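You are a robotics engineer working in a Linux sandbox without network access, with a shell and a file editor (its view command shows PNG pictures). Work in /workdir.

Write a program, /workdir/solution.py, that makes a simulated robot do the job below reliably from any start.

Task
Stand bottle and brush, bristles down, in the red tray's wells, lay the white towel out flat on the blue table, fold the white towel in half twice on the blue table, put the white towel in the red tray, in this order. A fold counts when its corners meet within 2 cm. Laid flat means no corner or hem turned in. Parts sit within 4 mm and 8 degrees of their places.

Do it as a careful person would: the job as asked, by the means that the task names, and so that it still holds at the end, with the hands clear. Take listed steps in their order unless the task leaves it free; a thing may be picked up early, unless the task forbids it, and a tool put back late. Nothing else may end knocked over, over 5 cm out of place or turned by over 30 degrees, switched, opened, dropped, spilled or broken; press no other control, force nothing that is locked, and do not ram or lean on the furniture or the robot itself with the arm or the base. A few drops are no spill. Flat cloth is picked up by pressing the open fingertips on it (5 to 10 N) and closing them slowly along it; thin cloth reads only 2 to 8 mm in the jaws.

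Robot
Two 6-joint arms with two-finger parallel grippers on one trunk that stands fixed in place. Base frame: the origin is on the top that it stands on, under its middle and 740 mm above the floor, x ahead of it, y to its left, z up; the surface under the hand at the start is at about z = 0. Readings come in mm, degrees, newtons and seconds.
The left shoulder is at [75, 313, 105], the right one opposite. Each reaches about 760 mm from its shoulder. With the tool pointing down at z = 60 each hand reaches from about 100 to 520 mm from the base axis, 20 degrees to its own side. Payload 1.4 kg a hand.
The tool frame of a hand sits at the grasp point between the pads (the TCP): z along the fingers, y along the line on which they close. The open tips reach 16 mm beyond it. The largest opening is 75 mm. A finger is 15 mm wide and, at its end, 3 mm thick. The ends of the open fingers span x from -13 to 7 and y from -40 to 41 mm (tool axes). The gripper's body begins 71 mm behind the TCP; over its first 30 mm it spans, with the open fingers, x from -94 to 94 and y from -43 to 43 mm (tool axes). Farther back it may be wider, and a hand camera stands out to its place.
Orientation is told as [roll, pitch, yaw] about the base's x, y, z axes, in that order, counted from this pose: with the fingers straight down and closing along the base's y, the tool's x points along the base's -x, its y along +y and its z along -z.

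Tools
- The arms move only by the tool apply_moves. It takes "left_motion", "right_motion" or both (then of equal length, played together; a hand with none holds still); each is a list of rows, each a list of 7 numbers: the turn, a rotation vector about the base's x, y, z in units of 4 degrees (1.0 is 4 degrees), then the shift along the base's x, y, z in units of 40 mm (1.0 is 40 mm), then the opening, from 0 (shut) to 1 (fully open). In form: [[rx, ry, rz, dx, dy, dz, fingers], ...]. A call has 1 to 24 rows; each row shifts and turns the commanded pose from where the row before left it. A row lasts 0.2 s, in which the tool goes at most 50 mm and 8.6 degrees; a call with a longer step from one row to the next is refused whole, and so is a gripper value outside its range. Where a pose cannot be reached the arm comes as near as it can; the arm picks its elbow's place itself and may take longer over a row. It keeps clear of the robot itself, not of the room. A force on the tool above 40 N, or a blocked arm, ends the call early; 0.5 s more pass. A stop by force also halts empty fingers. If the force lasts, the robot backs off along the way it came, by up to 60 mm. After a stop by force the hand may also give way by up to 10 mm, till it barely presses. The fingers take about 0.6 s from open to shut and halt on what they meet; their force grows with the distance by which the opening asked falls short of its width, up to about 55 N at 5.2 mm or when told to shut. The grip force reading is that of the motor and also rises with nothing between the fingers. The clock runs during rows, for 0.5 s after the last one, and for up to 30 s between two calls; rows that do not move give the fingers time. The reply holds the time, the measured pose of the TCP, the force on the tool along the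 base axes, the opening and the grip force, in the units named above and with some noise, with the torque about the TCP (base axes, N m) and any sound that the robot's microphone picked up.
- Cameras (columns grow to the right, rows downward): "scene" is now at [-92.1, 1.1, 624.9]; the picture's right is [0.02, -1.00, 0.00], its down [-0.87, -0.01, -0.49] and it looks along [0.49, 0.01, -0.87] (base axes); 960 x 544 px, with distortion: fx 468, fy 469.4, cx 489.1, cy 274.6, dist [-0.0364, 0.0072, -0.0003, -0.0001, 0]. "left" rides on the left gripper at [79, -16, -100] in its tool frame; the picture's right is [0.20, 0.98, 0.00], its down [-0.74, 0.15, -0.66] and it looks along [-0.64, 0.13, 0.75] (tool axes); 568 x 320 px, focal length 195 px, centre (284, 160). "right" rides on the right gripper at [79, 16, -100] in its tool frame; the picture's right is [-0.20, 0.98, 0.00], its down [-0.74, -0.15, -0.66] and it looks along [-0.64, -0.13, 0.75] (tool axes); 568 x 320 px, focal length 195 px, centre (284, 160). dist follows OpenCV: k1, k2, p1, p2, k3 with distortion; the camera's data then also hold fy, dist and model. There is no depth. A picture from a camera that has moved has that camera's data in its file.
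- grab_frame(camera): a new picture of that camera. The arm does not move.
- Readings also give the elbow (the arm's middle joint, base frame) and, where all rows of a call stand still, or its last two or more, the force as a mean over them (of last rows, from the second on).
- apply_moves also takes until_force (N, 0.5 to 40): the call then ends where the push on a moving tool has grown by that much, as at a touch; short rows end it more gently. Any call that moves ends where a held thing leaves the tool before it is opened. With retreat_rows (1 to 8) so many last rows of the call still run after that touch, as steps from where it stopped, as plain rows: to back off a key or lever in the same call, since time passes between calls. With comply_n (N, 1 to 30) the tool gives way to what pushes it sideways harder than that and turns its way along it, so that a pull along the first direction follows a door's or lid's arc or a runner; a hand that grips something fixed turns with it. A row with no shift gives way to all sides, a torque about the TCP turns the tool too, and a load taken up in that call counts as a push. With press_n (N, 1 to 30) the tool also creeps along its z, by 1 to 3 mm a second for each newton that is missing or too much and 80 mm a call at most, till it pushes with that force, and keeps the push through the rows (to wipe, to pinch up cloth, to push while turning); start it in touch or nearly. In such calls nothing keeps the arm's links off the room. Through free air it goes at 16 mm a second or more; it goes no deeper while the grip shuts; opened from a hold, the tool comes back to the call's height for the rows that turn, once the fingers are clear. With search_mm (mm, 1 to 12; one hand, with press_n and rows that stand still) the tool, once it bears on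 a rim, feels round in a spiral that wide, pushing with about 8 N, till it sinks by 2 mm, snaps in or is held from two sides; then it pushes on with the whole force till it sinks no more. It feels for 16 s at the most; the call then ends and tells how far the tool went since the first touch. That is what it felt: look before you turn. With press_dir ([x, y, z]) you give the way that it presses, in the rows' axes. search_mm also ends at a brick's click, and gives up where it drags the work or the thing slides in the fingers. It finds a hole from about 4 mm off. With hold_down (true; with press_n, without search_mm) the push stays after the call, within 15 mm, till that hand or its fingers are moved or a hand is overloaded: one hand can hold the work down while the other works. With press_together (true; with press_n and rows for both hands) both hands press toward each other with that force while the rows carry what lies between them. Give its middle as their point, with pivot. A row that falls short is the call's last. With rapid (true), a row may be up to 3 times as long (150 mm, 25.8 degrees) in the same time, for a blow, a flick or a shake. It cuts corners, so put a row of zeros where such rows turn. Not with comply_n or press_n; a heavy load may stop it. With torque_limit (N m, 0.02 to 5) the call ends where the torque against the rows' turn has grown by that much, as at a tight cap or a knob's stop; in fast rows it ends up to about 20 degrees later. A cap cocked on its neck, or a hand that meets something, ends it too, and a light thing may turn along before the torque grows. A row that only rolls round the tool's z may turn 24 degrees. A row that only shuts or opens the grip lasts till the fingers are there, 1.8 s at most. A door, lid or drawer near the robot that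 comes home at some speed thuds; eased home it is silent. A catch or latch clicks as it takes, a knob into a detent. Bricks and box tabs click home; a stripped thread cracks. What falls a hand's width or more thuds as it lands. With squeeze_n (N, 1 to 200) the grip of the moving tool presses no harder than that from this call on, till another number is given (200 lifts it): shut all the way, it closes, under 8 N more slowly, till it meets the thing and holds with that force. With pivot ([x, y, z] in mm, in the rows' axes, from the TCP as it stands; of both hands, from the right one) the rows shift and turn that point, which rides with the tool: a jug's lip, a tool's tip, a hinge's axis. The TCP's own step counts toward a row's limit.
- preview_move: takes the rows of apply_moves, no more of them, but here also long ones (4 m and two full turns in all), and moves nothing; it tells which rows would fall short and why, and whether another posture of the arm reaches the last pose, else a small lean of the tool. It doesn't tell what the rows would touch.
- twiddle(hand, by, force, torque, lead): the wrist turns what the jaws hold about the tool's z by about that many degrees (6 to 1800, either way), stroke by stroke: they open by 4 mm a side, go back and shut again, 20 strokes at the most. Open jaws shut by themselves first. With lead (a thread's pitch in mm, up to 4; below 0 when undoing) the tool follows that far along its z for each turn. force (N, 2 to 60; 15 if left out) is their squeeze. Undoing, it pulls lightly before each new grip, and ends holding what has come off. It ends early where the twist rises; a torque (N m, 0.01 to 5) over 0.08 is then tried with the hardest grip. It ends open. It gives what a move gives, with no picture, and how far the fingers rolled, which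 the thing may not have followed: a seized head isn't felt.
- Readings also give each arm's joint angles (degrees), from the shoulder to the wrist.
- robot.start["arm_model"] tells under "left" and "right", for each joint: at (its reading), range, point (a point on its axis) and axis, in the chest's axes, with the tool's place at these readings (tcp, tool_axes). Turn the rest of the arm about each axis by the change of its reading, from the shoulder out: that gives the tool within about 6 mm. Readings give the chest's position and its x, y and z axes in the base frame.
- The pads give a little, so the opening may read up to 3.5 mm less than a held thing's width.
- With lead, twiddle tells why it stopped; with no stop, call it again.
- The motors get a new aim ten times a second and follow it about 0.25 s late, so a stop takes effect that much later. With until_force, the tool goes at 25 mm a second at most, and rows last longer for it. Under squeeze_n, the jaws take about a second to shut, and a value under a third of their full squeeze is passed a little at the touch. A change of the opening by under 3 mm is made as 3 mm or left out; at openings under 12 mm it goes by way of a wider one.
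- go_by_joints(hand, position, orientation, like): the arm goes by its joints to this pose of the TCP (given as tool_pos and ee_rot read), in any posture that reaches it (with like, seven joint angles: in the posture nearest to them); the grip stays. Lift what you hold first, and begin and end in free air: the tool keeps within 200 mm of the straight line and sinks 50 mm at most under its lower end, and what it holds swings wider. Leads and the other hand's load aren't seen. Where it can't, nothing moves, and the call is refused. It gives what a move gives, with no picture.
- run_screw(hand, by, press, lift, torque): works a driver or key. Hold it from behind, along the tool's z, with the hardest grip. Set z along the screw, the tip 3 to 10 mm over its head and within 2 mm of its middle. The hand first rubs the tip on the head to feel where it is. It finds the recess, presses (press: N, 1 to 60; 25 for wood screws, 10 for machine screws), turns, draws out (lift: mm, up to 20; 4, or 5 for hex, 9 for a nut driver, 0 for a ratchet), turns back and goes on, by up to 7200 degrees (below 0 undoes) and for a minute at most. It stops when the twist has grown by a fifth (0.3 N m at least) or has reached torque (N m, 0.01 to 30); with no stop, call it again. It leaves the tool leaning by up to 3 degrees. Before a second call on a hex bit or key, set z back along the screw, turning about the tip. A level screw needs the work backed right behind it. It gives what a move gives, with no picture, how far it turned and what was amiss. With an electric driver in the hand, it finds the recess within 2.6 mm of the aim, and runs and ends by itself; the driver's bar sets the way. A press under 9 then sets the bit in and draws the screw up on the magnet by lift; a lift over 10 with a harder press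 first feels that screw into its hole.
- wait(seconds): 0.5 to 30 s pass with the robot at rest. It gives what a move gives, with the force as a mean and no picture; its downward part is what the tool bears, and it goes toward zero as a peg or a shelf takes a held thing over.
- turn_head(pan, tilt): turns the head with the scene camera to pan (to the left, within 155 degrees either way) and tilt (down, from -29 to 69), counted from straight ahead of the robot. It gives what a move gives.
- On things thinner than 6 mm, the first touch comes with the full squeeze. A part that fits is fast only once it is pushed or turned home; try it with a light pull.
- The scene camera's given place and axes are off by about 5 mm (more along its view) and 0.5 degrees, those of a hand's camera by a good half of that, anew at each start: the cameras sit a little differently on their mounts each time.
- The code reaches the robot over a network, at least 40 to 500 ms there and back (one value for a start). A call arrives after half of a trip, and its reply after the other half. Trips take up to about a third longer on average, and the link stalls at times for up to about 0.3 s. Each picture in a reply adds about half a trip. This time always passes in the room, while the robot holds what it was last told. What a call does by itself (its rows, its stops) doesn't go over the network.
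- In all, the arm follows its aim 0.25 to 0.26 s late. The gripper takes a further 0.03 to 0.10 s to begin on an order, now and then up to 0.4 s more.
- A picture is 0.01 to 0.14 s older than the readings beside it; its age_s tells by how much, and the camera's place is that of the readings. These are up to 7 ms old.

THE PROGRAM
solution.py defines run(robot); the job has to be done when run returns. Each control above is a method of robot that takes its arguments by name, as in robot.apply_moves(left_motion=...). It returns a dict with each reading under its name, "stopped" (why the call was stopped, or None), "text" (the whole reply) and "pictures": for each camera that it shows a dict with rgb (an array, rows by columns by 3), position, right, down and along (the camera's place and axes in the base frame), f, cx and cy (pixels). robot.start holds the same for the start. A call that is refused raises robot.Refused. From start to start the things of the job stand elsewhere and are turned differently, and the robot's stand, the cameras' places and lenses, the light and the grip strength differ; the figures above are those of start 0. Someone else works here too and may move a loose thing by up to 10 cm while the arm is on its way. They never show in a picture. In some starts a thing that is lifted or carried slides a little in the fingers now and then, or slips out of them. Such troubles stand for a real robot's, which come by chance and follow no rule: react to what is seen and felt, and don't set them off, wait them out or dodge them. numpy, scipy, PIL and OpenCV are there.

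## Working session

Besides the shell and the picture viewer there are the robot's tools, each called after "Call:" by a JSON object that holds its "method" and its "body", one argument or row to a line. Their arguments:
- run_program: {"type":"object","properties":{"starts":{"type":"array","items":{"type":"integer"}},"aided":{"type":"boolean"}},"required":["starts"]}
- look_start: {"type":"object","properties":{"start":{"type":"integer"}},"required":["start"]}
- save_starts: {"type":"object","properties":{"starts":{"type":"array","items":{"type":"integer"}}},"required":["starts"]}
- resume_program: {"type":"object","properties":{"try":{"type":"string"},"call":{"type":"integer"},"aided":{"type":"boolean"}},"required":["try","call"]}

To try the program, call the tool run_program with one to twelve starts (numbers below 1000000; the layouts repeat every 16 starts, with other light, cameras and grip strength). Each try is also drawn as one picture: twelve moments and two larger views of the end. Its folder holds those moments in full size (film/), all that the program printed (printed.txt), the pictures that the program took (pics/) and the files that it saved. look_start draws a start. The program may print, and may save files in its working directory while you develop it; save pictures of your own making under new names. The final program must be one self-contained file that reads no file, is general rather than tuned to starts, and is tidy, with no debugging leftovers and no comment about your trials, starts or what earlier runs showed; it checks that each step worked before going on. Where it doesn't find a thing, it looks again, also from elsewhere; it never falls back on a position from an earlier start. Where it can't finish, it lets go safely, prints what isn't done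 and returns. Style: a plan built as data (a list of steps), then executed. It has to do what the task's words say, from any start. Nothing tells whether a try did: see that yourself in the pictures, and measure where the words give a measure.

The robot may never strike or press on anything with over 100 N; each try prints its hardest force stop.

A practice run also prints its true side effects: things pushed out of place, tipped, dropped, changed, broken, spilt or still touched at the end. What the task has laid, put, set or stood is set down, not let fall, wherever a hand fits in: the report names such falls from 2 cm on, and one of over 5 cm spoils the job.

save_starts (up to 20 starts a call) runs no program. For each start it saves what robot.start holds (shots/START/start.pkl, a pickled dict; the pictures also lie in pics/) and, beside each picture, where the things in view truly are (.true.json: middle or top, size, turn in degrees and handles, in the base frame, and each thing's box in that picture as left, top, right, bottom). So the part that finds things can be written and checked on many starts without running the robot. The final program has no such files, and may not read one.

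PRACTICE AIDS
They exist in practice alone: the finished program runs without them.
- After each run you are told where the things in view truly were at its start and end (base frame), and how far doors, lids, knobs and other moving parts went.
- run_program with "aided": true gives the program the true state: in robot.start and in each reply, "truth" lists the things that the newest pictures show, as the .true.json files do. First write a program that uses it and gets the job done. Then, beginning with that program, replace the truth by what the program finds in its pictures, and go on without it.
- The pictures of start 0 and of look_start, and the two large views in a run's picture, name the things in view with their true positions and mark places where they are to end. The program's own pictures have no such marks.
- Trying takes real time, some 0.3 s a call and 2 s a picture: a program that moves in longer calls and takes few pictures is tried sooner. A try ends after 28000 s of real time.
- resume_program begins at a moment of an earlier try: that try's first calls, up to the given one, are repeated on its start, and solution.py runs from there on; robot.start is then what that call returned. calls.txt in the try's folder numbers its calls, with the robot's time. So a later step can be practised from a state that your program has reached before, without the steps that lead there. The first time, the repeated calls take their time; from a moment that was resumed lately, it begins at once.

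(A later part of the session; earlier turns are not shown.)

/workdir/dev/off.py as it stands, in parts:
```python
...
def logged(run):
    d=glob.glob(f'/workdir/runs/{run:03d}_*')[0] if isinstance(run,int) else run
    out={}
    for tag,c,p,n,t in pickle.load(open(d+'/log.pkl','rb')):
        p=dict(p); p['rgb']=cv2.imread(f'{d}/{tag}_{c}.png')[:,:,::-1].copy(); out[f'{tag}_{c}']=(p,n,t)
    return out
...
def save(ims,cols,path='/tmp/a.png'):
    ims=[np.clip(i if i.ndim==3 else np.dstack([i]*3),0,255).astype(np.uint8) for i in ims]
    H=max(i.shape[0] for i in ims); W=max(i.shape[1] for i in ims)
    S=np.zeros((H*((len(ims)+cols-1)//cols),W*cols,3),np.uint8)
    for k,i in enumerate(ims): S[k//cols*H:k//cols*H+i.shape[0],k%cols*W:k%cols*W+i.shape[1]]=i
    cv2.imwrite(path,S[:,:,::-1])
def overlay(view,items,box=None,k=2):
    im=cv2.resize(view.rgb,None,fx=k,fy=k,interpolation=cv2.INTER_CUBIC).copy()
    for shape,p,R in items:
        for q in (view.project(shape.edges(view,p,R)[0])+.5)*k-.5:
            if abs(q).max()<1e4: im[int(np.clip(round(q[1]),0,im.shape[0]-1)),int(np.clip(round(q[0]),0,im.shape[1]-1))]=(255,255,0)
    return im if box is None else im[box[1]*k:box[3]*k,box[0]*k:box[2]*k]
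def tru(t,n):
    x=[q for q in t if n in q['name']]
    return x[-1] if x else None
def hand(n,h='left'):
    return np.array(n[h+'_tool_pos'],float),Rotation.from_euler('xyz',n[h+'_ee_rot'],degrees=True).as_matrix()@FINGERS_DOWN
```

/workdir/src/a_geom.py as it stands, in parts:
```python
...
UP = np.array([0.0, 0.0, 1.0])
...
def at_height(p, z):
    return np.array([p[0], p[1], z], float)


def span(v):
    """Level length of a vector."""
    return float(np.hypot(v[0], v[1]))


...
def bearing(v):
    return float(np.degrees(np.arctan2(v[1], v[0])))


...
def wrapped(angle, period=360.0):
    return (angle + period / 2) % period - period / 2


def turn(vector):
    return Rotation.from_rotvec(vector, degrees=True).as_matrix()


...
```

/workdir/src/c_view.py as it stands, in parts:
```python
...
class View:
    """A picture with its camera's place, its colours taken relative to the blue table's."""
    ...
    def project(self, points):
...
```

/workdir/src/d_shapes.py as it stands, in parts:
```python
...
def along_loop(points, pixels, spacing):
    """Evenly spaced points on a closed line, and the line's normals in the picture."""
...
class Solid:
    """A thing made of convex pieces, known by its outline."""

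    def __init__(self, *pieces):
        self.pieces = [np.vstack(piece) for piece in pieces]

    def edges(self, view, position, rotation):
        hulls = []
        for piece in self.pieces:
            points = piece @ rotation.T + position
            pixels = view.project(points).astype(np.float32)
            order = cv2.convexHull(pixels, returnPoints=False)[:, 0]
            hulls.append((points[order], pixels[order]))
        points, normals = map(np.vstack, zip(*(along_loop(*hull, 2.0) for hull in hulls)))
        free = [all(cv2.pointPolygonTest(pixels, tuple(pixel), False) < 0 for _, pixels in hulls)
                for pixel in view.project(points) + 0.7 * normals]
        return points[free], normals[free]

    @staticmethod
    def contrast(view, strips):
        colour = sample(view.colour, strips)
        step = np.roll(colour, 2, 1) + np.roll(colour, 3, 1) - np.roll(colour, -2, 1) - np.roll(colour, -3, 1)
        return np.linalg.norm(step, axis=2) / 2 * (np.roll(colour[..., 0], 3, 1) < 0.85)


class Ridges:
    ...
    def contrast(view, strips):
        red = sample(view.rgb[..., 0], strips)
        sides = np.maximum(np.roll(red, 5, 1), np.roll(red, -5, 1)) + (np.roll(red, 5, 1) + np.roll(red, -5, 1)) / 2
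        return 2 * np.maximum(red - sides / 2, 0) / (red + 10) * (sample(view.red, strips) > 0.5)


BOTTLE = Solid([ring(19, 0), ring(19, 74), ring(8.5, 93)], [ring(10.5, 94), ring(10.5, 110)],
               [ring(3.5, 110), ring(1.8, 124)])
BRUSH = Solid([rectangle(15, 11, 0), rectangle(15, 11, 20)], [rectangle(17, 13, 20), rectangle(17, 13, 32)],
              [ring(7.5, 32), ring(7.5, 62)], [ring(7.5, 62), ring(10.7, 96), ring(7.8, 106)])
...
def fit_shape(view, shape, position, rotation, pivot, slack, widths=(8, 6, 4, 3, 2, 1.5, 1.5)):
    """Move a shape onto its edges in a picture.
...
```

Call:
{"method": "run_program", "body": {
  "starts": [0,3,4,5,6,8,9,11,12,13,14,15],
  "aided": true
}}

```text
start 0: the program ran to its end; ended at 99 s after 74 calls; force stops 0; side effects: none; picture: runs/022_start0/film.png
truly, at the start (base frame, mm): green spotter bottle middle [471.0, 396.0, 62.0], turned 180.0 degrees; tamping brush middle [511.0, 201.0, 53.0], turned -144.0 degrees; white towel middle [343.0, -215.0, 9.0], its own corners [[350.0, -307.0, 9.0], [555.0, -96.0, 18.0], [234.0, -71.0, 3.0], [179.0, -355.0, 3.0]], 67% lying open; blue table top [265.0, 10.0, 0.0], turned -90.0 degrees; red tray top [265.0, 168.0, 4.0], turned 90.0 degrees; red tray middle [265.0, 200.0, 18.0], turned 90.0 degrees; red carpet disc middle [291.0, -570.0, 24.0], turned 90.0 degrees; blue carpet disc middle [237.0, -570.0, 24.0], turned 90.0 degrees; clear press plate middle [255.0, 830.0, 20.0], turned 90.0 degrees; disc stand middle [210.0, -570.0, 9.0], turned 90.0 degrees; clear press plate middle [165.0, 830.0, 20.0], turned 90.0 degrees; green carpet disc middle [183.0, -570.0, 24.0], turned 90.0 degrees; plate board middle [165.0, 830.0, 9.0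], turned 90.0 degrees; collecting vial middle [300.0, -665.0, 28.0], turned 90.0 degrees; yellow carpet disc middle [129.0, -570.0, 24.0], turned 90.0 degrees; collecting vial middle [248.0, -665.0, 28.0], turned 90.0 degrees
truly, at the end (base frame, mm): green spotter bottle middle [221.0, 331.0, 66.0], turned 177.0 degrees; tamping brush middle [311.0, 332.0, 57.0], turned -90.0 degrees; white towel middle [343.0, -215.0, 9.0], its own corners [[350.0, -307.0, 9.0], [555.0, -96.0, 18.0], [234.0, -71.0, 3.0], [179.0, -355.0, 3.0]], 67% lying open; blue table top [265.0, 10.0, 0.0], turned -90.0 degrees; red tray top [265.0, 167.0, 4.0], turned 90.0 degrees; collecting vial middle [144.0, -665.0, 28.0], turned 90.0 degrees; white extractor lid middle [65.0, -745.0, 21.0], turned 90.0 degrees; collecting vial middle [196.0, -665.0, 28.0], turned 90.0 degrees; green carpet disc middle [183.0, -570.0, 24.0], turned 90.0 degrees; clear press plate middle [75.0, 830.0, 20.0], turned 90.0 degrees; collecting vial middle [248.0, -665.0, 28.0], turned 90.0 degrees; disc stand middle [210.0, -570.0, 9.0], turned 90.0 degrees; blue carpet disc middle [237.0, -570.0, 24.0], turned 90.0 degrees; clear press plate middle [165.0, 830.0, 20.0], turned 90.0 degrees; leaflet middle [-109.0, -870.0, 133.0], turned 90.0 degrees; plate board middle [165.0, 830.0, 9.0], turned 90.0 degrees
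bottle True
brush True

start 3: the program ran to its end; ended at 108 s after 82 calls; force stops 0; side effects: none; picture: runs/022_start3/film.png
truly, at the start (base frame, mm): green spotter bottle middle [426.0, 75.0, 62.0], turned -162.0 degrees; tamping brush middle [414.0, 279.0, 53.0], turned -138.0 degrees; white towel middle [285.0, -236.0, 9.0], its own corners [[341.0, -310.0, 9.0], [401.0, -22.0, 18.0], [116.0, -173.0, 3.0], [222.0, -443.0, 3.0]], 67% lying open; blue table top [265.0, 10.0, 0.0], turned -90.0 degrees; red tray top [265.0, 168.0, 4.0], turned 90.0 degrees; red tray middle [265.0, 200.0, 18.0], turned 90.0 degrees; red carpet disc middle [291.0, -570.0, 24.0], turned 90.0 degrees; blue carpet disc middle [237.0, -570.0, 24.0], turned 90.0 degrees; disc stand middle [210.0, -570.0, 9.0], turned 90.0 degrees; green carpet disc middle [183.0, -570.0, 24.0], turned 90.0 degrees; collecting vial middle [300.0, -665.0, 28.0], turned 90.0 degrees; yellow carpet disc middle [129.0, -570.0, 24.0], turned 90.0 degrees; collecting vial middle [248.0, -665.0, 28.0], turned 90.0 degrees; collecting vial middle [196.0, -665.0, 28.0], turned 90.0 degrees
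truly, at the end (base frame, mm): green spotter bottle middle [219.0, 331.0, 66.0], turned -158.0 degrees; tamping brush middle [311.0, 331.0, 57.0], turned -90.0 degrees; white towel middle [285.0, -236.0, 9.0], its own corners [[341.0, -310.0, 9.0], [401.0, -22.0, 18.0], [116.0, -173.0, 3.0], [222.0, -443.0, 3.0]], 67% lying open; blue table top [265.0, 10.0, 0.0], turned -90.0 degrees; red tray top [265.0, 168.0, 4.0], turned 90.0 degrees; collecting vial middle [144.0, -665.0, 28.0], turned 90.0 degrees; white extractor lid middle [65.0, -745.0, 21.0], turned 90.0 degrees; collecting vial middle [196.0, -665.0, 28.0], turned 90.0 degrees; green carpet disc middle [183.0, -570.0, 24.0], turned 90.0 degrees; disc stand middle [210.0, -570.0, 9.0], turned 90.0 degrees; collecting vial middle [248.0, -665.0, 28.0], turned 90.0 degrees; blue carpet disc middle [237.0, -570.0, 24.0], turned 90.0 degrees; clear press plate middle [75.0, 830.0, 20.0], turned 90.0 degrees; clear press plate middle [165.0, 830.0, 20.0], turned 90.0 degrees; collecting vial middle [300.0, -665.0, 28.0], turned 90.0 degrees; leaflet middle [-109.0, -870.0, 133.0], turned 90.0 degrees
bottle True
brush True

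start 4: the program ran to its end; ended at 78 s after 84 calls; force stops 0; side effects: kit bottle is still touched; picture: runs/022_start4/film.png
truly, at the start (base frame, mm): green spotter bottle middle [413.0, 335.0, 62.0], turned -110.0 degrees; tamping brush middle [459.0, 2.0, 53.0], turned 8.0 degrees; white towel middle [270.0, -149.0, 9.0], its own corners [[302.0, -236.0, 9.0], [442.0, 22.0, 19.0], [127.0, -39.0, 3.0], [149.0, -328.0, 3.0]], 67% lying open; blue table top [265.0, 10.0, 0.0], turned -90.0 degrees; red tray top [265.0, 168.0, 4.0], turned 90.0 degrees; red tray middle [265.0, 200.0, 18.0], turned 90.0 degrees; red carpet disc middle [291.0, -570.0, 24.0], turned 90.0 degrees; blue carpet disc middle [237.0, -570.0, 24.0], turned 90.0 degrees; disc stand middle [210.0, -570.0, 9.0], turned 90.0 degrees; green carpet disc middle [183.0, -570.0, 24.0], turned 90.0 degrees; clear press plate middle [255.0, 830.0, 20.0], turned 90.0 degrees; clear press plate middle [165.0, 830.0, 20.0], turned 90.0 degrees; plate board middle [165.0, 830.0, 9.0], turned 90.0 degrees; collecting vial middle [300.0, -665.0, 28.0], turned 90.0 degrees; yellow carpet disc middle [129.0, -570.0, 24.0], turned 90.0 degrees; collecting vial middle [248.0, -665.0, 28.0], turned 90.0 degrees
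truly, at the end (base frame, mm): green spotter bottle middle [223.0, 331.0, 95.0], turned -107.0 degrees; tamping brush middle [459.0, 2.0, 53.0], turned 8.0 degrees; white towel middle [270.0, -149.0, 9.0], its own corners [[302.0, -236.0, 9.0], [442.0, 22.0, 19.0], [127.0, -39.0, 3.0], [149.0, -328.0, 3.0]], 67% lying open; blue table top [265.0, 10.0, 0.0], turned -90.0 degrees; red tray top [265.0, 167.0, 4.0], turned 90.0 degrees; red tray middle [265.0, 200.0, 18.0], turned 90.0 degrees; collecting vial middle [144.0, -665.0, 28.0], turned 90.0 degrees; white extractor lid middle [65.0, -745.0, 21.0], turned 90.0 degrees; collecting vial middle [196.0, -665.0, 28.0], turned 90.0 degrees; green carpet disc middle [183.0, -570.0, 24.0], turned 90.0 degrees; disc stand middle [210.0, -570.0, 9.0], turned 90.0 degrees; collecting vial middle [248.0, -665.0, 28.0], turned 90.0 degrees; blue carpet disc middle [237.0, -570.0, 24.0], turned 90.0 degrees; leaflet middle [-109.0, -870.0, 133.0], turned 90.0 degrees; collecting vial middle [300.0, -665.0, 28.0], turned 90.0 degrees; red carpet disc middle [291.0, -570.0, 24.0], turned 90.0 degrees
TROUBLE the bottle does not go into its well

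start 5: the program ran to its end; ended at 98 s after 77 calls; force stops 0; side effects: none; picture: runs/022_start5/film.png
truly, at the start (base frame, mm): green spotter bottle middle [493.0, -15.0, 62.0], turned -85.0 degrees; tamping brush middle [527.0, 221.0, 53.0], turned -32.0 degrees; white towel middle [319.0, -284.0, 9.0], its own corners [[321.0, -377.0, 9.0], [538.0, -178.0, 18.0], [219.0, -135.0, 3.0], [147.0, -416.0, 3.0]], 67% lying open; blue table top [265.0, -40.0, 0.0], turned -90.0 degrees; red tray top [265.0, 118.0, 4.0], turned 90.0 degrees; red tray middle [265.0, 150.0, 18.0], turned 90.0 degrees; red carpet disc middle [291.0, -620.0, 24.0], turned 90.0 degrees; blue carpet disc middle [237.0, -620.0, 24.0], turned 90.0 degrees; disc stand middle [210.0, -620.0, 9.0], turned 90.0 degrees; green carpet disc middle [183.0, -620.0, 24.0], turned 90.0 degrees; yellow carpet disc middle [129.0, -620.0, 24.0], turned 90.0 degrees; collecting vial middle [300.0, -715.0, 28.0], turned 90.0 degrees
truly, at the end (base frame, mm): green spotter bottle middle [220.0, 282.0, 66.0], turned -89.0 degrees; tamping brush middle [311.0, 281.0, 57.0], turned -89.0 degrees; white towel middle [319.0, -284.0, 9.0], its own corners [[321.0, -377.0, 9.0], [538.0, -178.0, 18.0], [219.0, -135.0, 3.0], [147.0, -416.0, 3.0]], 67% lying open; blue table top [265.0, -40.0, 0.0], turned -90.0 degrees; red tray top [265.0, 118.0, 4.0], turned 90.0 degrees; collecting vial middle [144.0, -715.0, 28.0], turned 90.0 degrees; clear press plate middle [75.0, 780.0, 20.0], turned 90.0 degrees; white extractor lid middle [65.0, -795.0, 21.0], turned 90.0 degrees; collecting vial middle [196.0, -715.0, 28.0], turned 90.0 degrees; disc stand middle [210.0, -620.0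, 9.0], turned 90.0 degrees; blue carpet disc middle [237.0, -620.0, 24.0], turned 90.0 degrees; plate board middle [165.0, 780.0, 9.0], turned 90.0 degrees; collecting vial middle [248.0, -715.0, 28.0], turned 90.0 degrees; red carpet disc middle [291.0, -620.0, 24.0], turned 90.0 degrees; clear press plate middle [255.0, 780.0, 20.0], turned 90.0 degrees; collecting vial middle [300.0, -715.0, 28.0], turned 90.0 degrees
bottle True
brush True

start 6: the program ran to its end; ended at 33 s after 19 calls; force stops 0; side effects: none; picture: runs/022_start6/film.png
truly, at the start (base frame, mm): green spotter bottle middle [431.0, 157.0, 62.0], turned 112.0 degrees; tamping brush middle [498.0, 232.0, 53.0], turned -131.0 degrees; white towel middle [336.0, -199.0, 9.0], its own corners [[324.0, -291.0, 9.0], [569.0, -129.0, 18.0], [260.0, -36.0, 3.0], [146.0, -302.0, 3.0]], 67% lying open; blue table top [265.0, 10.0, 0.0], turned -90.0 degrees; red tray top [265.0, 168.0, 4.0], turned 90.0 degrees; red tray middle [265.0, 200.0, 18.0], turned 90.0 degrees; red carpet disc middle [291.0, -570.0, 24.0], turned 90.0 degrees; blue carpet disc middle [237.0, -570.0, 24.0], turned 90.0 degrees; disc stand middle [210.0, -570.0, 9.0], turned 90.0 degrees; green carpet disc middle [183.0, -570.0, 24.0], turned 90.0 degrees; collecting vial middle [300.0, -665.0, 28.0], turned 90.0 degrees; yellow carpet disc middle [129.0, -570.0, 24.0], turned 90.0 degrees; collecting vial middle [248.0, -665.0, 28.0], turned 90.0 degrees; collecting vial middle [196.0, -665.0, 28.0], turned 90.0 degrees
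truly, at the end (base frame, mm): green spotter bottle middle [388.0, 202.0, 62.0], turned 129.0 degrees; tamping brush middle [498.0, 232.0, 53.0], turned -131.0 degrees; white towel middle [336.0, -199.0, 9.0], its own corners [[324.0, -291.0, 9.0], [569.0, -129.0, 18.0], [260.0, -36.0, 3.0], [146.0, -302.0, 3.0]], 67% lying open; blue table top [265.0, 10.0, 0.0], turned -90.0 degrees; red tray top [265.0, 168.0, 4.0], turned 90.0 degrees; red tray middle [265.0, 200.0, 18.0], turned 90.0 degrees; collecting vial middle [144.0, -665.0, 28.0], turned 90.0 degrees; white extractor lid middle [65.0, -745.0, 21.0], turned 90.0 degrees; collecting vial middle [196.0, -665.0, 28.0], turned 90.0 degrees; green carpet disc middle [183.0, -570.0, 24.0], turned 90.0 degrees; collecting vial middle [248.0, -665.0, 28.0], turned 90.0 degrees; disc stand middle [210.0, -570.0, 9.0], turned 90.0 degrees; blue carpet disc middle [237.0, -570.0, 24.0], turned 90.0 degrees; leaflet middle [-109.0, -870.0, 133.0], turned 90.0 degrees; collecting vial middle [300.0, -665.0, 28.0], turned 90.0 degrees; residue extractor middle [222.0, -860.0, 46.0], turned 90.0 degrees
TROUBLE the bottle was stopped on its way

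start 8: the program ran to its end; ended at 141 s after 116 calls; force stops 0; side effects: none; picture: runs/022_start8/film.png
truly, at the start (base frame, mm): green spotter bottle middle [464.0, 70.0, 62.0], turned -161.0 degrees; tamping brush middle [482.0, 248.0, 53.0], turned 1.0 degrees; white towel middle [281.0, -312.0, 9.0], its own corners [[329.0, -391.0, 9.0], [418.0, -111.0, 18.0], [119.0, -232.0, 3.0], [197.0, -511.0, 3.0]], 66% lying open; blue table top [265.0, -90.0, 0.0], turned -90.0 degrees; red tray top [265.0, 68.0, 4.0], turned 90.0 degrees; red tray middle [265.0, 100.0, 18.0], turned 90.0 degrees; red carpet disc middle [291.0, -670.0, 24.0], turned 90.0 degrees; blue carpet disc middle [237.0, -670.0, 24.0], turned 90.0 degrees; disc stand middle [210.0, -670.0, 9.0], turned 90.0 degrees; green carpet disc middle [183.0, -670.0, 24.0], turned 90.0 degrees
truly, at the end (base frame, mm): green spotter bottle middle [220.0, 231.0, 66.0], turned -152.0 degrees; tamping brush middle [310.0, 231.0, 57.0], turned 90.0 degrees; white towel middle [281.0, -312.0, 9.0], its own corners [[329.0, -391.0, 9.0], [418.0, -111.0, 18.0], [119.0, -232.0, 3.0], [197.0, -511.0, 3.0]], 66% lying open; blue table top [265.0, -90.0, 0.0], turned -90.0 degrees; red tray top [265.0, 67.0, 4.0], turned 90.0 degrees; yellow carpet disc middle [129.0, -670.0, 24.0], turned 90.0 degrees; clear press plate middle [75.0, 730.0, 20.0], turned 90.0 degrees; green carpet disc middle [183.0, -670.0, 24.0], turned 90.0 degrees; collecting vial middle [144.0, -765.0, 28.0], turned 90.0 degrees; plate board middle [165.0, 730.0, 9.0], turned 90.0 degrees; disc stand middle [210.0, -670.0, 9.0], turned 90.0 degrees; collecting vial middle [196.0, -765.0, 28.0], turned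 90.0 degrees; blue carpet disc middle [237.0, -670.0, 24.0], turned 90.0 degrees; white extractor lid middle [65.0, -845.0, 21.0], turned 90.0 degrees; clear press plate middle [255.0, 730.0, 20.0], turned 90.0 degrees; collecting vial middle [248.0, -765.0, 28.0], turned 90.0 degrees
bottle True
brush True

start 9: the program ran to its end; ended at 119 s after 123 calls; force stops 0; side effects: kit brush is still touched; picture: runs/022_start9/film.png
truly, at the start (base frame, mm): green spotter bottle middle [423.0, 122.0, 62.0], turned -107.0 degrees; tamping brush middle [537.0, 190.0, 53.0], turned 138.0 degrees; white towel middle [300.0, -242.0, 9.0], its own corners [[330.0, -330.0, 9.0], [477.0, -75.0, 18.0], [160.0, -129.0, 3.0], [175.0, -418.0, 3.0]], 66% lying open; blue table top [265.0, 10.0, 0.0], turned -90.0 degrees; red tray top [265.0, 168.0, 4.0], turned 90.0 degrees; red tray middle [265.0, 200.0, 18.0], turned 90.0 degrees; red carpet disc middle [291.0, -570.0, 24.0], turned 90.0 degrees; blue carpet disc middle [237.0, -570.0, 24.0], turned 90.0 degrees; disc stand middle [210.0, -570.0, 9.0], turned 90.0 degrees; green carpet disc middle [183.0, -570.0, 24.0], turned 90.0 degrees; collecting vial middle [300.0, -665.0, 28.0], turned 90.0 degrees; yellow carpet disc middle [129.0, -570.0, 24.0], turned 90.0 degrees; collecting vial middle [248.0, -665.0, 28.0], turned 90.0 degrees; collecting vial middle [196.0, -665.0, 28.0], turned 90.0 degrees
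truly, at the end (base frame, mm): green spotter bottle middle [220.0, 331.0, 66.0], turned -107.0 degrees; tamping brush middle [311.0, 331.0, 78.0], turned -160.0 degrees; white towel middle [300.0, -242.0, 9.0], its own corners [[330.0, -330.0, 9.0], [477.0, -75.0, 18.0], [160.0, -129.0, 3.0], [175.0, -418.0, 3.0]], 66% lying open; blue table top [265.0, 10.0, 0.0], turned -90.0 degrees; red tray top [265.0, 167.0, 4.0], turned 90.0 degrees; red tray middle [265.0, 200.0, 18.0], turned 90.0 degrees; collecting vial middle [144.0, -665.0, 28.0], turned 90.0 degrees; white extractor lid middle [65.0, -745.0, 21.0], turned 90.0 degrees; collecting vial middle [196.0, -665.0, 28.0], turned 90.0 degrees; green carpet disc middle [183.0, -570.0, 24.0], turned 90.0 degrees; disc stand middle [210.0, -570.0, 9.0], turned 90.0 degrees; collecting vial middle [248.0, -665.0, 28.0], turned 90.0 degrees; blue carpet disc middle [237.0, -570.0, 24.0], turned 90.0 degrees; leaflet middle [-109.0, -870.0, 133.0], turned 90.0 degrees; collecting vial middle [300.0, -665.0, 28.0], turned 90.0 degrees; red carpet disc middle [291.0, -570.0, 24.0], turned 90.0 degrees
bottle True
TROUBLE the brush does not go into its well

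start 11: the program ran to its end; ended at 116 s after 94 calls; force stops 0; side effects: kit bottle is still touched; picture: runs/022_start11/film.png
truly, at the start (base frame, mm): green spotter bottle middle [423.0, 241.0, 62.0], turned -60.0 degrees; tamping brush middle [512.0, 304.0, 53.0], turned 76.0 degrees; white towel middle [294.0, -281.0, 9.0], its own corners [[349.0, -356.0, 9.0], [411.0, -68.0, 18.0], [125.0, -217.0, 3.0], [230.0, -487.0, 3.0]], 67% lying open; blue table top [265.0, -40.0, 0.0], turned -90.0 degrees; red tray top [265.0, 118.0, 4.0], turned 90.0 degrees; red tray middle [265.0, 150.0, 18.0], turned 90.0 degrees; red carpet disc middle [291.0, -620.0, 24.0], turned 90.0 degrees; blue carpet disc middle [237.0, -620.0, 24.0], turned 90.0 degrees; disc stand middle [210.0, -620.0, 9.0], turned 90.0 degrees; green carpet disc middle [183.0, -620.0, 24.0], turned 90.0 degrees; yellow carpet disc middle [129.0, -620.0, 24.0], turned 90.0 degrees; collecting vial middle [300.0, -715.0, 28.0], turned 90.0 degrees
truly, at the end (base frame, mm): green spotter bottle middle [222.0, 280.0, 92.0], turned -54.0 degrees; tamping brush middle [512.0, 304.0, 53.0], turned 76.0 degrees; white towel middle [294.0, -281.0, 9.0], its own corners [[349.0, -356.0, 9.0], [411.0, -68.0, 18.0], [125.0, -217.0, 3.0], [230.0, -487.0, 3.0]], 67% lying open; blue table top [265.0, -40.0, 0.0], turned -90.0 degrees; red tray top [265.0, 118.0, 4.0], turned 90.0 degrees; red tray middle [265.0, 150.0, 18.0], turned 90.0 degrees; collecting vial middle [144.0, -715.0, 28.0], turned 90.0 degrees; white extractor lid middle [65.0, -795.0, 21.0], turned 90.0 degrees; collecting vial middle [196.0, -715.0, 28.0], turned 90.0 degrees; disc stand middle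 [210.0, -620.0, 9.0], turned 90.0 degrees; blue carpet disc middle [237.0, -620.0, 24.0], turned 90.0 degrees; collecting vial middle [248.0, -715.0, 28.0], turned 90.0 degrees; red carpet disc middle [291.0, -620.0, 24.0], turned 90.0 degrees; leaflet middle [-109.0, -920.0, 133.0], turned 90.0 degrees; collecting vial middle [300.0, -715.0, 28.0], turned 90.0 degrees; residue extractor middle [222.0, -910.0, 46.0], turned 90.0 degrees
TROUBLE the bottle does not go into its well

start 12: the program ran to its end; ended at 118 s after 98 calls; force stops 0; side effects: kit bottle is still touched; picture: runs/022_start12/film.png
truly, at the start (base frame, mm): green spotter bottle middle [416.0, 241.0, 62.0], turned -156.0 degrees; tamping brush middle [432.0, 111.0, 53.0], turned -105.0 degrees; white towel middle [322.0, -236.0, 9.0], its own corners [[321.0, -329.0, 9.0], [544.0, -138.0, 18.0], [227.0, -83.0, 3.0], [146.0, -362.0, 3.0]], 67% lying open; blue table top [265.0, 10.0, 0.0], turned -90.0 degrees; red tray top [265.0, 168.0, 4.0], turned 90.0 degrees; red tray middle [265.0, 200.0, 18.0], turned 90.0 degrees; red carpet disc middle [291.0, -570.0, 24.0], turned 90.0 degrees; blue carpet disc middle [237.0, -570.0, 24.0], turned 90.0 degrees; disc stand middle [210.0, -570.0, 9.0], turned 90.0 degrees; green carpet disc middle [183.0, -570.0, 24.0], turned 90.0 degrees; collecting vial middle [300.0, -665.0, 28.0], turned 90.0 degrees; yellow carpet disc middle [129.0, -570.0, 24.0], turned 90.0 degrees; collecting vial middle [248.0, -665.0, 28.0], turned 90.0 degrees; collecting vial middle [196.0, -665.0, 28.0], turned 90.0 degrees
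truly, at the end (base frame, mm): green spotter bottle middle [224.0, 329.0, 67.0], turned -171.0 degrees; tamping brush middle [432.0, 111.0, 53.0], turned -105.0 degrees; white towel middle [322.0, -236.0, 9.0], its own corners [[321.0, -329.0, 9.0], [544.0, -138.0, 18.0], [227.0, -83.0, 3.0], [146.0, -362.0, 3.0]], 67% lying open; blue table top [265.0, 10.0, 0.0], turned -90.0 degrees; red tray top [265.0, 167.0, 4.0], turned 90.0 degrees; red tray middle [265.0, 200.0, 18.0], turned 90.0 degrees; collecting vial middle [144.0, -665.0, 28.0], turned 90.0 degrees; white extractor lid middle [65.0, -745.0, 21.0], turned 90.0 degrees; collecting vial middle [196.0, -665.0, 28.0], turned 90.0 degrees; green carpet disc middle [183.0, -570.0, 24.0], turned 90.0 degrees; collecting vial middle [248.0, -665.0, 28.0], turned 90.0 degrees; disc stand middle [210.0, -570.0, 9.0], turned 90.0 degrees; blue carpet disc middle [237.0, -570.0, 24.0], turned 90.0 degrees; leaflet middle [-109.0, -870.0, 133.0], turned 90.0 degrees; collecting vial middle [300.0, -665.0, 28.0], turned 90.0 degrees; residue extractor middle [222.0, -860.0, 46.0], turned 90.0 degrees
TROUBLE the bottle does not go into its well

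start 13: the program ran to its end; ended at 115 s after 95 calls; force stops 0; side effects: none; picture: runs/022_start13/film.png
truly, at the start (base frame, mm): green spotter bottle middle [494.0, 352.0, 62.0], turned -1.0 degrees; tamping brush middle [427.0, 180.0, 53.0], turned 75.0 degrees; white towel middle [329.0, -194.0, 9.0], its own corners [[340.0, -286.0, 9.0], [536.0, -66.0, 18.0], [214.0, -54.0, 3.0], [171.0, -341.0, 3.0]], 67% lying open; blue table top [265.0, 10.0, 0.0], turned -90.0 degrees; red tray top [265.0, 168.0, 4.0], turned 90.0 degrees; red tray middle [265.0, 200.0, 18.0], turned 90.0 degrees; red carpet disc middle [291.0, -570.0, 24.0], turned 90.0 degrees; blue carpet disc middle [237.0, -570.0, 24.0], turned 90.0 degrees; disc stand middle [210.0, -570.0, 9.0], turned 90.0 degrees; clear press plate middle [255.0, 830.0, 20.0], turned 90.0 degrees; green carpet disc middle [183.0, -570.0, 24.0], turned 90.0 degrees; clear press plate middle [165.0, 830.0, 20.0], turned 90.0 degrees; plate board middle [165.0, 830.0, 9.0], turned 90.0 degrees; collecting vial middle [300.0, -665.0, 28.0], turned 90.0 degrees; yellow carpet disc middle [129.0, -570.0, 24.0], turned 90.0 degrees; collecting vial middle [248.0, -665.0, 28.0], turned 90.0 degrees
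truly, at the end (base frame, mm): green spotter bottle middle [219.0, 331.0, 66.0], turned 2.0 degrees; tamping brush middle [311.0, 331.0, 57.0], turned 90.0 degrees; white towel middle [329.0, -194.0, 9.0], its own corners [[340.0, -286.0, 9.0], [536.0, -66.0, 18.0], [214.0, -54.0, 3.0], [171.0, -341.0, 3.0]], 67% lying open; blue table top [265.0, 10.0, 0.0], turned -90.0 degrees; red tray top [265.0, 167.0, 4.0], turned 90.0 degrees; collecting vial middle [144.0, -665.0, 28.0], turned 90.0 degrees; white extractor lid middle [65.0, -745.0, 21.0], turned 90.0 degrees; collecting vial middle [196.0, -665.0, 28.0], turned 90.0 degrees; green carpet disc middle [183.0, -570.0, 24.0], turned 90.0 degrees; collecting vial middle [248.0, -665.0, 28.0], turned 90.0 degrees; disc stand middle [210.0, -570.0, 9.0], turned 90.0 degrees; blue carpet disc middle [237.0, -570.0, 24.0], turned 90.0 degrees; leaflet middle [-109.0, -870.0, 133.0], turned 90.0 degrees; collecting vial middle [300.0, -665.0, 28.0], turned 90.0 degrees; red carpet disc middle [291.0, -570.0, 24.0], turned 90.0 degrees; residue extractor middle [222.0, -860.0, 46.0], turned 90.0 degrees
bottle True
brush True

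start 14: the program ran to its end; ended at 86 s after 77 calls; force stops 0; side effects: none; picture: runs/022_start14/film.png
truly, at the start (base frame, mm): green spotter bottle middle [414.0, 442.0, 62.0], turned -119.0 degrees; tamping brush middle [508.0, 315.0, 53.0], turned 20.0 degrees; white towel middle [238.0, -129.0, 9.0], its own corners [[279.0, -212.0, 9.0], [391.0, 60.0, 18.0], [83.0, -36.0, 3.0], [138.0, -321.0, 3.0]], 67% lying open; blue table top [265.0, 60.0, 0.0], turned -90.0 degrees; red tray top [265.0, 218.0, 4.0], turned 90.0 degrees; red carpet disc middle [291.0, -520.0, 24.0], turned 90.0 degrees; red tray middle [265.0, 250.0, 18.0], turned 90.0 degrees; blue carpet disc middle [237.0, -520.0, 24.0], turned 90.0 degrees; disc stand middle [210.0, -520.0, 9.0], turned 90.0 degrees; green carpet disc middle [183.0, -520.0, 24.0], turned 90.0 degrees; collecting vial middle [300.0, -615.0, 28.0], turned 90.0 degrees; yellow carpet disc middle [129.0, -520.0, 24.0], turned 90.0 degrees; collecting vial middle [248.0, -615.0, 28.0], turned 90.0 degrees; clear press plate middle [165.0, 880.0, 20.0], turned 90.0 degrees; clear press plate middle [255.0, 880.0, 20.0], turned 90.0 degrees; plate board middle [165.0, 880.0, 9.0], turned 90.0 degrees
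truly, at the end (base frame, mm): green spotter bottle middle [220.0, 380.0, 66.0], turned -115.0 degrees; tamping brush middle [311.0, 381.0, 57.0], turned 91.0 degrees; white towel middle [238.0, -129.0, 9.0], its own corners [[279.0, -212.0, 9.0], [391.0, 60.0, 18.0], [83.0, -36.0, 3.0], [138.0, -321.0, 3.0]], 67% lying open; blue table top [265.0, 60.0, 0.0], turned -90.0 degrees; red tray top [265.0, 217.0, 4.0], turned 90.0 degrees; white extractor lid middle [65.0, -695.0, 21.0], turned 90.0 degrees; leaflet middle [-109.0, -820.0, 133.0], turned 90.0 degrees; collecting vial middle [196.0, -615.0, 28.0], turned 90.0 degrees; green carpet disc middle [183.0, -520.0, 24.0], turned 90.0 degrees; collecting vial middle [248.0, -615.0, 28.0], turned 90.0 degrees; residue extractor middle [222.0, -810.0, 46.0], turned 90.0 degrees; disc stand middle [210.0, -520.0, 9.0], turned 90.0 degrees; blue carpet disc middle [237.0, -520.0, 24.0], turned 90.0 degrees; clear press plate middle [75.0, 880.0, 20.0], turned 90.0 degrees; collecting vial middle [300.0, -615.0, 28.0], turned 90.0 degrees; clear press plate middle [165.0, 880.0, 20.0], turned 90.0 degrees
bottle True
brush True

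start 15: the program ran to its end; ended at 81 s after 69 calls; force stops 0; side effects: none; picture: runs/022_start15/film.png
truly, at the start (base frame, mm): green spotter bottle middle [537.0, 229.0, 62.0], turned -44.0 degrees; tamping brush middle [499.0, 307.0, 53.0], turned 177.0 degrees; white towel middle [246.0, -147.0, 9.0], its own corners [[295.0, -226.0, 9.0], [380.0, 56.0, 18.0], [83.0, -69.0, 3.0], [165.0, -348.0, 3.0]], 67% lying open; blue table top [265.0, 110.0, 0.0], turned -90.0 degrees; red tray top [265.0, 268.0, 4.0], turned 90.0 degrees; red tray middle [265.0, 300.0, 18.0], turned 90.0 degrees; red carpet disc middle [291.0, -470.0, 24.0], turned 90.0 degrees; disc stand middle [210.0, -470.0, 9.0], turned 90.0 degrees; green carpet disc middle [183.0, -470.0, 24.0], turned 90.0 degrees; collecting vial middle [300.0, -565.0, 28.0], turned 90.0 degrees; collecting vial middle [248.0, -565.0, 28.0], turned 90.0 degrees; yellow carpet disc middle [129.0, -470.0, 24.0], turned 90.0 degrees; collecting vial middle [196.0, -565.0, 28.0], turned 90.0 degrees; collecting vial middle [144.0, -565.0, 28.0], turned 90.0 degrees
truly, at the end (base frame, mm): green spotter bottle middle [219.0, 431.0, 66.0], turned -31.0 degrees; tamping brush middle [311.0, 431.0, 57.0], turned -90.0 degrees; white towel middle [246.0, -147.0, 9.0], its own corners [[295.0, -226.0, 9.0], [380.0, 56.0, 18.0], [83.0, -69.0, 3.0], [165.0, -348.0, 3.0]], 67% lying open; blue table top [265.0, 110.0, 0.0], turned -90.0 degrees; red tray top [265.0, 268.0, 4.0], turned 90.0 degrees; white extractor lid middle [65.0, -645.0, 21.0], turned 90.0 degrees; collecting vial middle [196.0, -565.0, 28.0], turned 90.0 degrees; leaflet middle [-109.0, -770.0, 133.0],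 turned 90.0 degrees; residue extractor middle [222.0, -760.0, 46.0], turned 90.0 degrees; collecting vial middle [248.0, -565.0, 28.0], turned 90.0 degrees; green carpet disc middle [183.0, -470.0, 24.0], turned 90.0 degrees; disc stand middle [210.0, -470.0, 9.0], turned 90.0 degrees; blue carpet disc middle [237.0, -470.0, 24.0], turned 90.0 degrees; collecting vial middle [300.0, -565.0, 28.0], turned 90.0 degrees; red carpet disc middle [291.0, -470.0, 24.0], turned 90.0 degrees; clear press plate middle [165.0, 930.0, 20.0], turned 90.0 degrees
bottle True
brush True
```

```bash
cd /workdir; for s in 4 6 9 11 12; do echo "== $s"; grep -v 'look.*scene' runs/022_start$s/notes.txt | tail -n 34 | head -n 22 | cut -c1-170; done
```

```text
== 4
  22.6 look 005 left  [228.0, 330.0, 100.0] yaw -107.0 tilt 1
  22.6 seat bottle 0 False 38.4 [-8.6  0.8 -4.8] 3.1
  24.1 look 006 left  [223.0, 332.0, 96.0] yaw -106.0 tilt 3
  24.1 seat bottle 1 False 33.9 [-1.6 -0.6 -0.3] 0.7
  29.2 CUT L [222.1, 330.4, 94.4] [-2.7, -16.6, 10.2] F[0.3, 0.5, 5.6] o36.6 g30.9  row 4 (row 4: the arm would meet the robot's body; short by 0.0 mm and 0.0 degrees)
  29.2 look 007 left  [219.0, 331.0, 91.0] yaw -106.0 tilt 3
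  29.2 seat bottle 2 True 29.0 [2.2 0.2 4. ] 1.1
  34.4 CUT L [225.2, 330.8, 87.9] [-2.7, -16.7, 10.2] F[1.4, 0.4, 0.6] o36.6 g31.5  row 4 (row 4: the arm would meet the robot's body; short by 0.0 mm and 0.0 degrees)
  34.4 look 008 left  [222.0, 332.0, 84.0] yaw -106.0 tilt 3
  34.4 seat bottle 3 True 22.3 [-4.6 -1.6 11.3] 3.6
  38.1 look 009 left  [221.0, 331.0, 96.0] yaw -106.0 tilt 7
  38.1 seat bottle 4 False 34.3 [ 5.1  1.1 -0.7] 3.3
  40.2 look 010 left  [223.0, 331.0, 95.0] yaw -107.0 tilt 4
  40.2 seat bottle 5 False 33.4 [-0.2  0.8  0.2] 0.4
  44.1 CUT L [226.1, 331.1, 85.5] [-2.8, -16.1, 10.2] F[1.3, 0.2, 0.6] o36.6 g31.5  row 6 (row 6: the arm would meet the robot's body; short by 0.0 mm and 0.0 degrees)
  44.1 look 011 left  [223.0, 331.0, 82.0] yaw -106.0 tilt 4
  44.1 seat bottle 6 True 20.1 [-6.1 -1.4 13.5] 3.7
  47.9 look 012 left  [220.0, 332.0, 96.0] yaw -106.0 tilt 8
  47.9 seat bottle 7 False 33.8 [ 6.7  1.1 -0.2] 3.8
  52.4 look 013 left  [222.0, 331.0, 95.0] yaw -107.0 tilt 4
  52.4 seat bottle 8 False 32.5 [0.4 0.5 1.1] 0.5
  56.5 CUT L [227.3, 331.6, 84.2] [-2.9, -16.2, 10.1] F[-0.2, -0.2, 0.6] o36.6 g31.4  row 7 (row 7: the arm would meet the robot's body; short by 0.0 mm and 0.0 degrees)
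== 6
  12.7 look 001 left  [431.0, 157.0, 62.0] yaw 112.0 tilt 0
  16.4 look 002 left  [431.0, 157.0, 62.0] yaw 112.0 tilt 0
  22.8 look 003 left  [431.0, 157.0, 62.0] yaw 112.0 tilt 0
  28.8 look 004 left  [431.0, 157.0, 62.0] yaw 112.0 tilt 0
  32.8 CUT L [338.0, 233.4, 115.8] [3.2, -19.3, -23.4] F[-1.0, 0.4, -0.2] o0.0 g0.0 stopped in row 8 (left hand): the held thing left the tool; 
  32.8 trouble L [338.0, 233.4, 115.8] [3.2, -19.3, -23.4] F[-1.0, 0.4, -0.2] o0.0 g0.0 R [47.7, -650.6, 201.0] [-0.2, -13.5, -92.0] F[-0.5, 0.6, -0.1] o74.9 g0.1 stopped
== 9
  50.3 look 010 left  [537.0, 190.0, 53.0] yaw 138.0 tilt 0
  55.2 look 011 left  [537.0, 190.0, 53.0] yaw 138.0 tilt 0
  59.2 look 012 left  [537.0, 190.0, 53.0] yaw 138.0 tilt 0
  60.1 look 013 left  [537.0, 190.0, 53.0] yaw 138.0 tilt 0
  64.7 look 014 left  [537.0, 190.0, 53.0] yaw 138.0 tilt 0
  68.3 look 015 left  [315.0, 322.0, 103.0] yaw -177.0 tilt 6
  68.3 seat brush 0 False 48.8 [-13.8   7.2 -21. ] 6.9
  72.6 look 016 left  [309.0, 329.0, 79.0] yaw -176.0 tilt 2
  72.6 seat brush 1 False 24.9 [5.9 6.2 2.9] 5.9
  76.7 look 017 left  [308.0, 331.0, 82.0] yaw -176.0 tilt 5
  76.7 seat brush 2 False 27.2 [3.9 1.  0.6] 3.5
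  78.6 look 018 left  [309.0, 330.0, 84.0] yaw -178.0 tilt 7
  78.6 seat brush 3 False 30.4 [-7.2 -5.5 -2.6] 7.4
  82.9 look 019 left  [309.0, 331.0, 81.0] yaw -178.0 tilt 2
  82.9 seat brush 4 False 26.7 [-1.8 -3.5  1.1] 2.4
  86.2 look 020 left  [305.0, 327.0, 81.0] yaw -178.0 tilt 2
  86.2 seat brush 5 False 26.5 [7.8 5.8 1.3] 8.0
  88.2 look 021 left  [310.0, 331.0, 83.0] yaw -171.0 tilt 3
  88.2 seat brush 6 False 28.5 [ 3.7  2.7 -0.7] 4.5
  92.4 look 022 left  [310.0, 329.0, 84.0] yaw -172.0 tilt 7
  92.4 seat brush 7 False 28.5 [ 0.6  1.9 -0.7] 2.5
  99.5 look 023 left  [314.0, 330.0, 77.0] yaw -173.0 tilt 8
== 11
  29.8 look 004 left  [423.0, 243.0, 62.0] yaw -59.0 tilt 0
  34.0 look 005 left  [208.0, 277.0, 105.0] yaw -57.0 tilt 1
  34.0 seat bottle 0 False 42.4 [10.3  3.2 -8.8] 4.4
  40.6 look 006 left  [224.0, 280.0, 97.0] yaw -57.0 tilt 4
  40.6 seat bottle 1 False 35.2 [-0.8  0.2 -1.6] 0.2
  48.0 CUT L [225.1, 280.0, 86.0] [1.2, -15.5, -8.8] F[-0.4, -0.3, 0.7] o36.6 g34.0  row 6 (row 6: the arm would meet the robot's body; short by 0.0 mm and 0.0 degrees)
  48.0 look 007 left  [224.0, 280.0, 80.0] yaw -57.0 tilt 4
  48.0 seat bottle 2 True 18.9 [-8.4 -0.8 14.7] 5.7
  55.4 look 008 left  [221.0, 280.0, 97.0] yaw -57.0 tilt 9
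  55.4 seat bottle 3 False 35.8 [ 7.   0.9 -2.2] 4.2
  58.6 look 009 left  [225.0, 281.0, 95.0] yaw -56.0 tilt 5
  58.6 seat bottle 4 False 34.2 [ 0.  -0.2 -0.6] 0.6
  61.8 CUT L [226.0, 280.2, 82.3] [0.8, -14.3, -8.7] F[0.6, -0.1, 0.3] o36.6 g34.4  row 7 (row 7: the arm would meet the robot's body; short by 0.0 mm and 0.0 degrees)
  61.8 look 010 left  [225.0, 281.0, 77.0] yaw -56.0 tilt 5
  61.8 seat bottle 5 True 16.2 [-9.  -1.5 17.4] 5.2
  68.0 look 011 left  [221.0, 280.0, 95.0] yaw -57.0 tilt 10
  68.0 seat bottle 6 False 34.0 [ 7.   0.9 -0.4] 4.3
  74.4 look 012 left  [223.0, 280.0, 94.0] yaw -56.0 tilt 6
  74.4 seat bottle 7 False 32.7 [1.8 0.6 0.9] 0.9
  82.2 CUT L [226.1, 281.8, 78.4] [0.5, -13.5, -8.5] F[-0.9, -1.4, 0.0] o36.6 g34.4  row 9 (row 9: the arm would meet the robot's body; short by 0.0 mm and 0.0 degrees)
  82.2 look 013 left  [225.0, 282.0, 73.0] yaw -57.0 tilt 6
  82.2 seat bottle 8 True 12.4 [-10.8  -2.2  21.2] 5.6
== 12
  11.0 look 001 left  [416.0, 241.0, 62.0] yaw -156.0 tilt 0
  14.4 look 002 left  [416.0, 241.0, 62.0] yaw -156.0 tilt 0
  19.4 look 003 left  [416.0, 241.0, 62.0] yaw -157.0 tilt 0
  23.3 look 004 left  [208.0, 331.0, 97.0] yaw -170.0 tilt 1
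  23.3 seat bottle 0 False 35.3 [10.9  1.  -1.7] 3.4
  29.0 look 005 left  [223.0, 330.0, 99.0] yaw -171.0 tilt 4
  29.0 seat bottle 1 False 36.9 [-0.4  0.5 -3.3] 0.5
  37.0 look 006 left  [224.0, 331.0, 67.0] yaw -171.0 tilt 4
  37.0 seat bottle 2 True 6.9 [-16.8   1.8  26.7] 10.3
  45.0 look 007 left  [217.0, 331.0, 96.0] yaw -170.0 tilt 14
  45.0 seat bottle 3 False 35.3 [16.3 -2.3 -1.7] 10.1
  51.1 look 008 left  [221.0, 330.0, 93.0] yaw -170.0 tilt 5
  51.1 seat bottle 4 False 31.2 [ 1.1 -1.   2.4] 0.8
  59.1 look 009 left  [223.0, 329.0, 67.0] yaw -170.0 tilt 4
  59.1 seat bottle 5 True 6.9 [-15.7   1.9  26.7] 10.1
  67.1 look 010 left  [219.0, 330.0, 97.0] yaw -170.0 tilt 14
  67.1 seat bottle 6 False 35.9 [12.7 -0.6 -2.3] 9.2
  70.0 look 011 left  [222.0, 331.0, 95.0] yaw -170.0 tilt 5
  70.0 seat bottle 7 False 32.7 [ 1.  -1.6  0.9] 0.6
  78.0 look 012 left  [224.0, 329.0, 67.0] yaw -170.0 tilt 5
  78.0 seat bottle 8 True 6.9 [-15.2   1.8  26.7] 8.9
  86.0 look 013 left  [219.0, 330.0, 97.0] yaw -170.0 tilt 13
```

```bash
cd /workdir; python3 - <<'E'
s=open('src/d_shapes.py').read()
a=s.index('        points, normals = map(np.vstack, zip(*(along_loop(*hull'); b=s.index('    @staticmethod\n    def contrast(view, strips):\n        colour')
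s=s[:a]+'''        hulls.sort(key=lambda hull: np.linalg.norm(hull[0].mean(0) - view.origin))
        edges = []
        for rank, hull in enumerate(hulls):
            points, normals = along_loop(*hull, 2.0)
            free = [all(cv2.pointPolygonTest(nearer, tuple(pixel), False) < 0 for _, nearer in hulls[:rank])
                    for pixel in view.project(points) + 0.7 * normals]
            edges.append((points[free], normals[free]))
        return tuple(map(np.vstack, zip(*edges)))

'''+s[b:]
open('src/d_shapes.py','w').write(s)
E
cat > /tmp/t.py <<'E'
exec(open('/workdir/dev/off.py').read())
ims=[]
for s,k in ((4,'005'),(11,'005'),(12,'004'),(12,'003'),(5,'002'),(13,'003')):
    L=logged(f'/workdir/runs/022_start{s}'); p,n,t=L[k+'_left']; v=View(p); P,R=hand(n); x=tru(t,'bottle')
    b,Rb,q=fit_shape(v,BOTTLE,np.array(x['centre'])-UP*62,np.eye(3),P,[3,3,3,4,4,4])
    print(s,q)
    ims.append(overlay(v,[(BOTTLE,b,Rb)],(220,40,360,280),4))
save(ims,3)
for s in (0,3,5,8,9,13,14,15):
    L=logged(f'/workdir/runs/022_start{s}'); o=''
    for k,(p,n,t) in L.items():
        x=tru(t,'brush')
        if 'left' in k and x and x['centre'][0]>400 and span(hand(n)[0]-x['centre'])<60:
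            v=View(p); P,R=hand(n); foot=at_height(x['centre'],0)
            f=[max((fit_shape(v,BRUSH,foot,turn(UP*(x['yaw']-90+a+d)),foot+UP*90,[3,3,25,15,15,2]) for d in (-20,20)),key=lambda f:f[2]) for a in (0,90)]
            o+=f" | {k[:3]} {f[0][2]:.2f} {f[1][2]:.2f} {wrapped(bearing(f[0][1][:,0])-x['yaw']+90,180):.0f} {wrapped(bearing(f[1][1][:,0])-x['yaw']+90,180):.0f}"
    print(s,o)
E
python3 /tmp/t.py
```

```text
4 0.6859358584593225
11 0.6728539462071446
12 0.6351532053005536
12 0.5899107479565753
5 0.599358159275315
13 0.6422089534765701
0  | 013 0.65 0.52 1 -65 | 014 0.61 0.55 1 -63 | 015 0.62 0.52 1 -64 | 016 0.61 0.54 -0 -64 | 017 0.63 0.51 -0 -65
3  | 013 0.76 0.63 5 -81 | 014 0.63 0.58 3 -72 | 015 0.65 0.60 4 -64 | 016 0.60 0.56 4 -61
5  | 010 0.68 0.54 1 88 | 011 0.62 0.60 2 90 | 012 0.62 0.54 1 62 | 013 0.63 0.52 2 84
8  | 009 0.65 0.46 -2 -64 | 010 0.61 0.52 -4 73 | 011 0.60 0.50 -3 -67 | 012 0.60 0.50 0 -70 | 013 0.62 0.46 -1 -72
9  | 010 0.55 0.51 -0 87 | 011 0.57 0.55 -1 85 | 012 0.61 0.59 -1 88 | 013 0.61 0.58 -2 84 | 014 0.56 0.49 -1 65
13  | 014 0.78 0.60 -7 -78 | 015 0.69 0.54 -5 -74 | 016 0.70 0.54 -5 -74 | 017 0.63 0.49 -5 -63
14  | 010 0.74 0.51 6 -82 | 011 0.65 0.55 5 -62 | 012 0.67 0.57 5 -65 | 013 0.67 0.50 5 -63
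15  | 010 0.68 0.48 0 65 | 011 0.65 0.54 1 70 | 012 0.66 0.56 2 68 | 013 0.64 0.52 1 71
```

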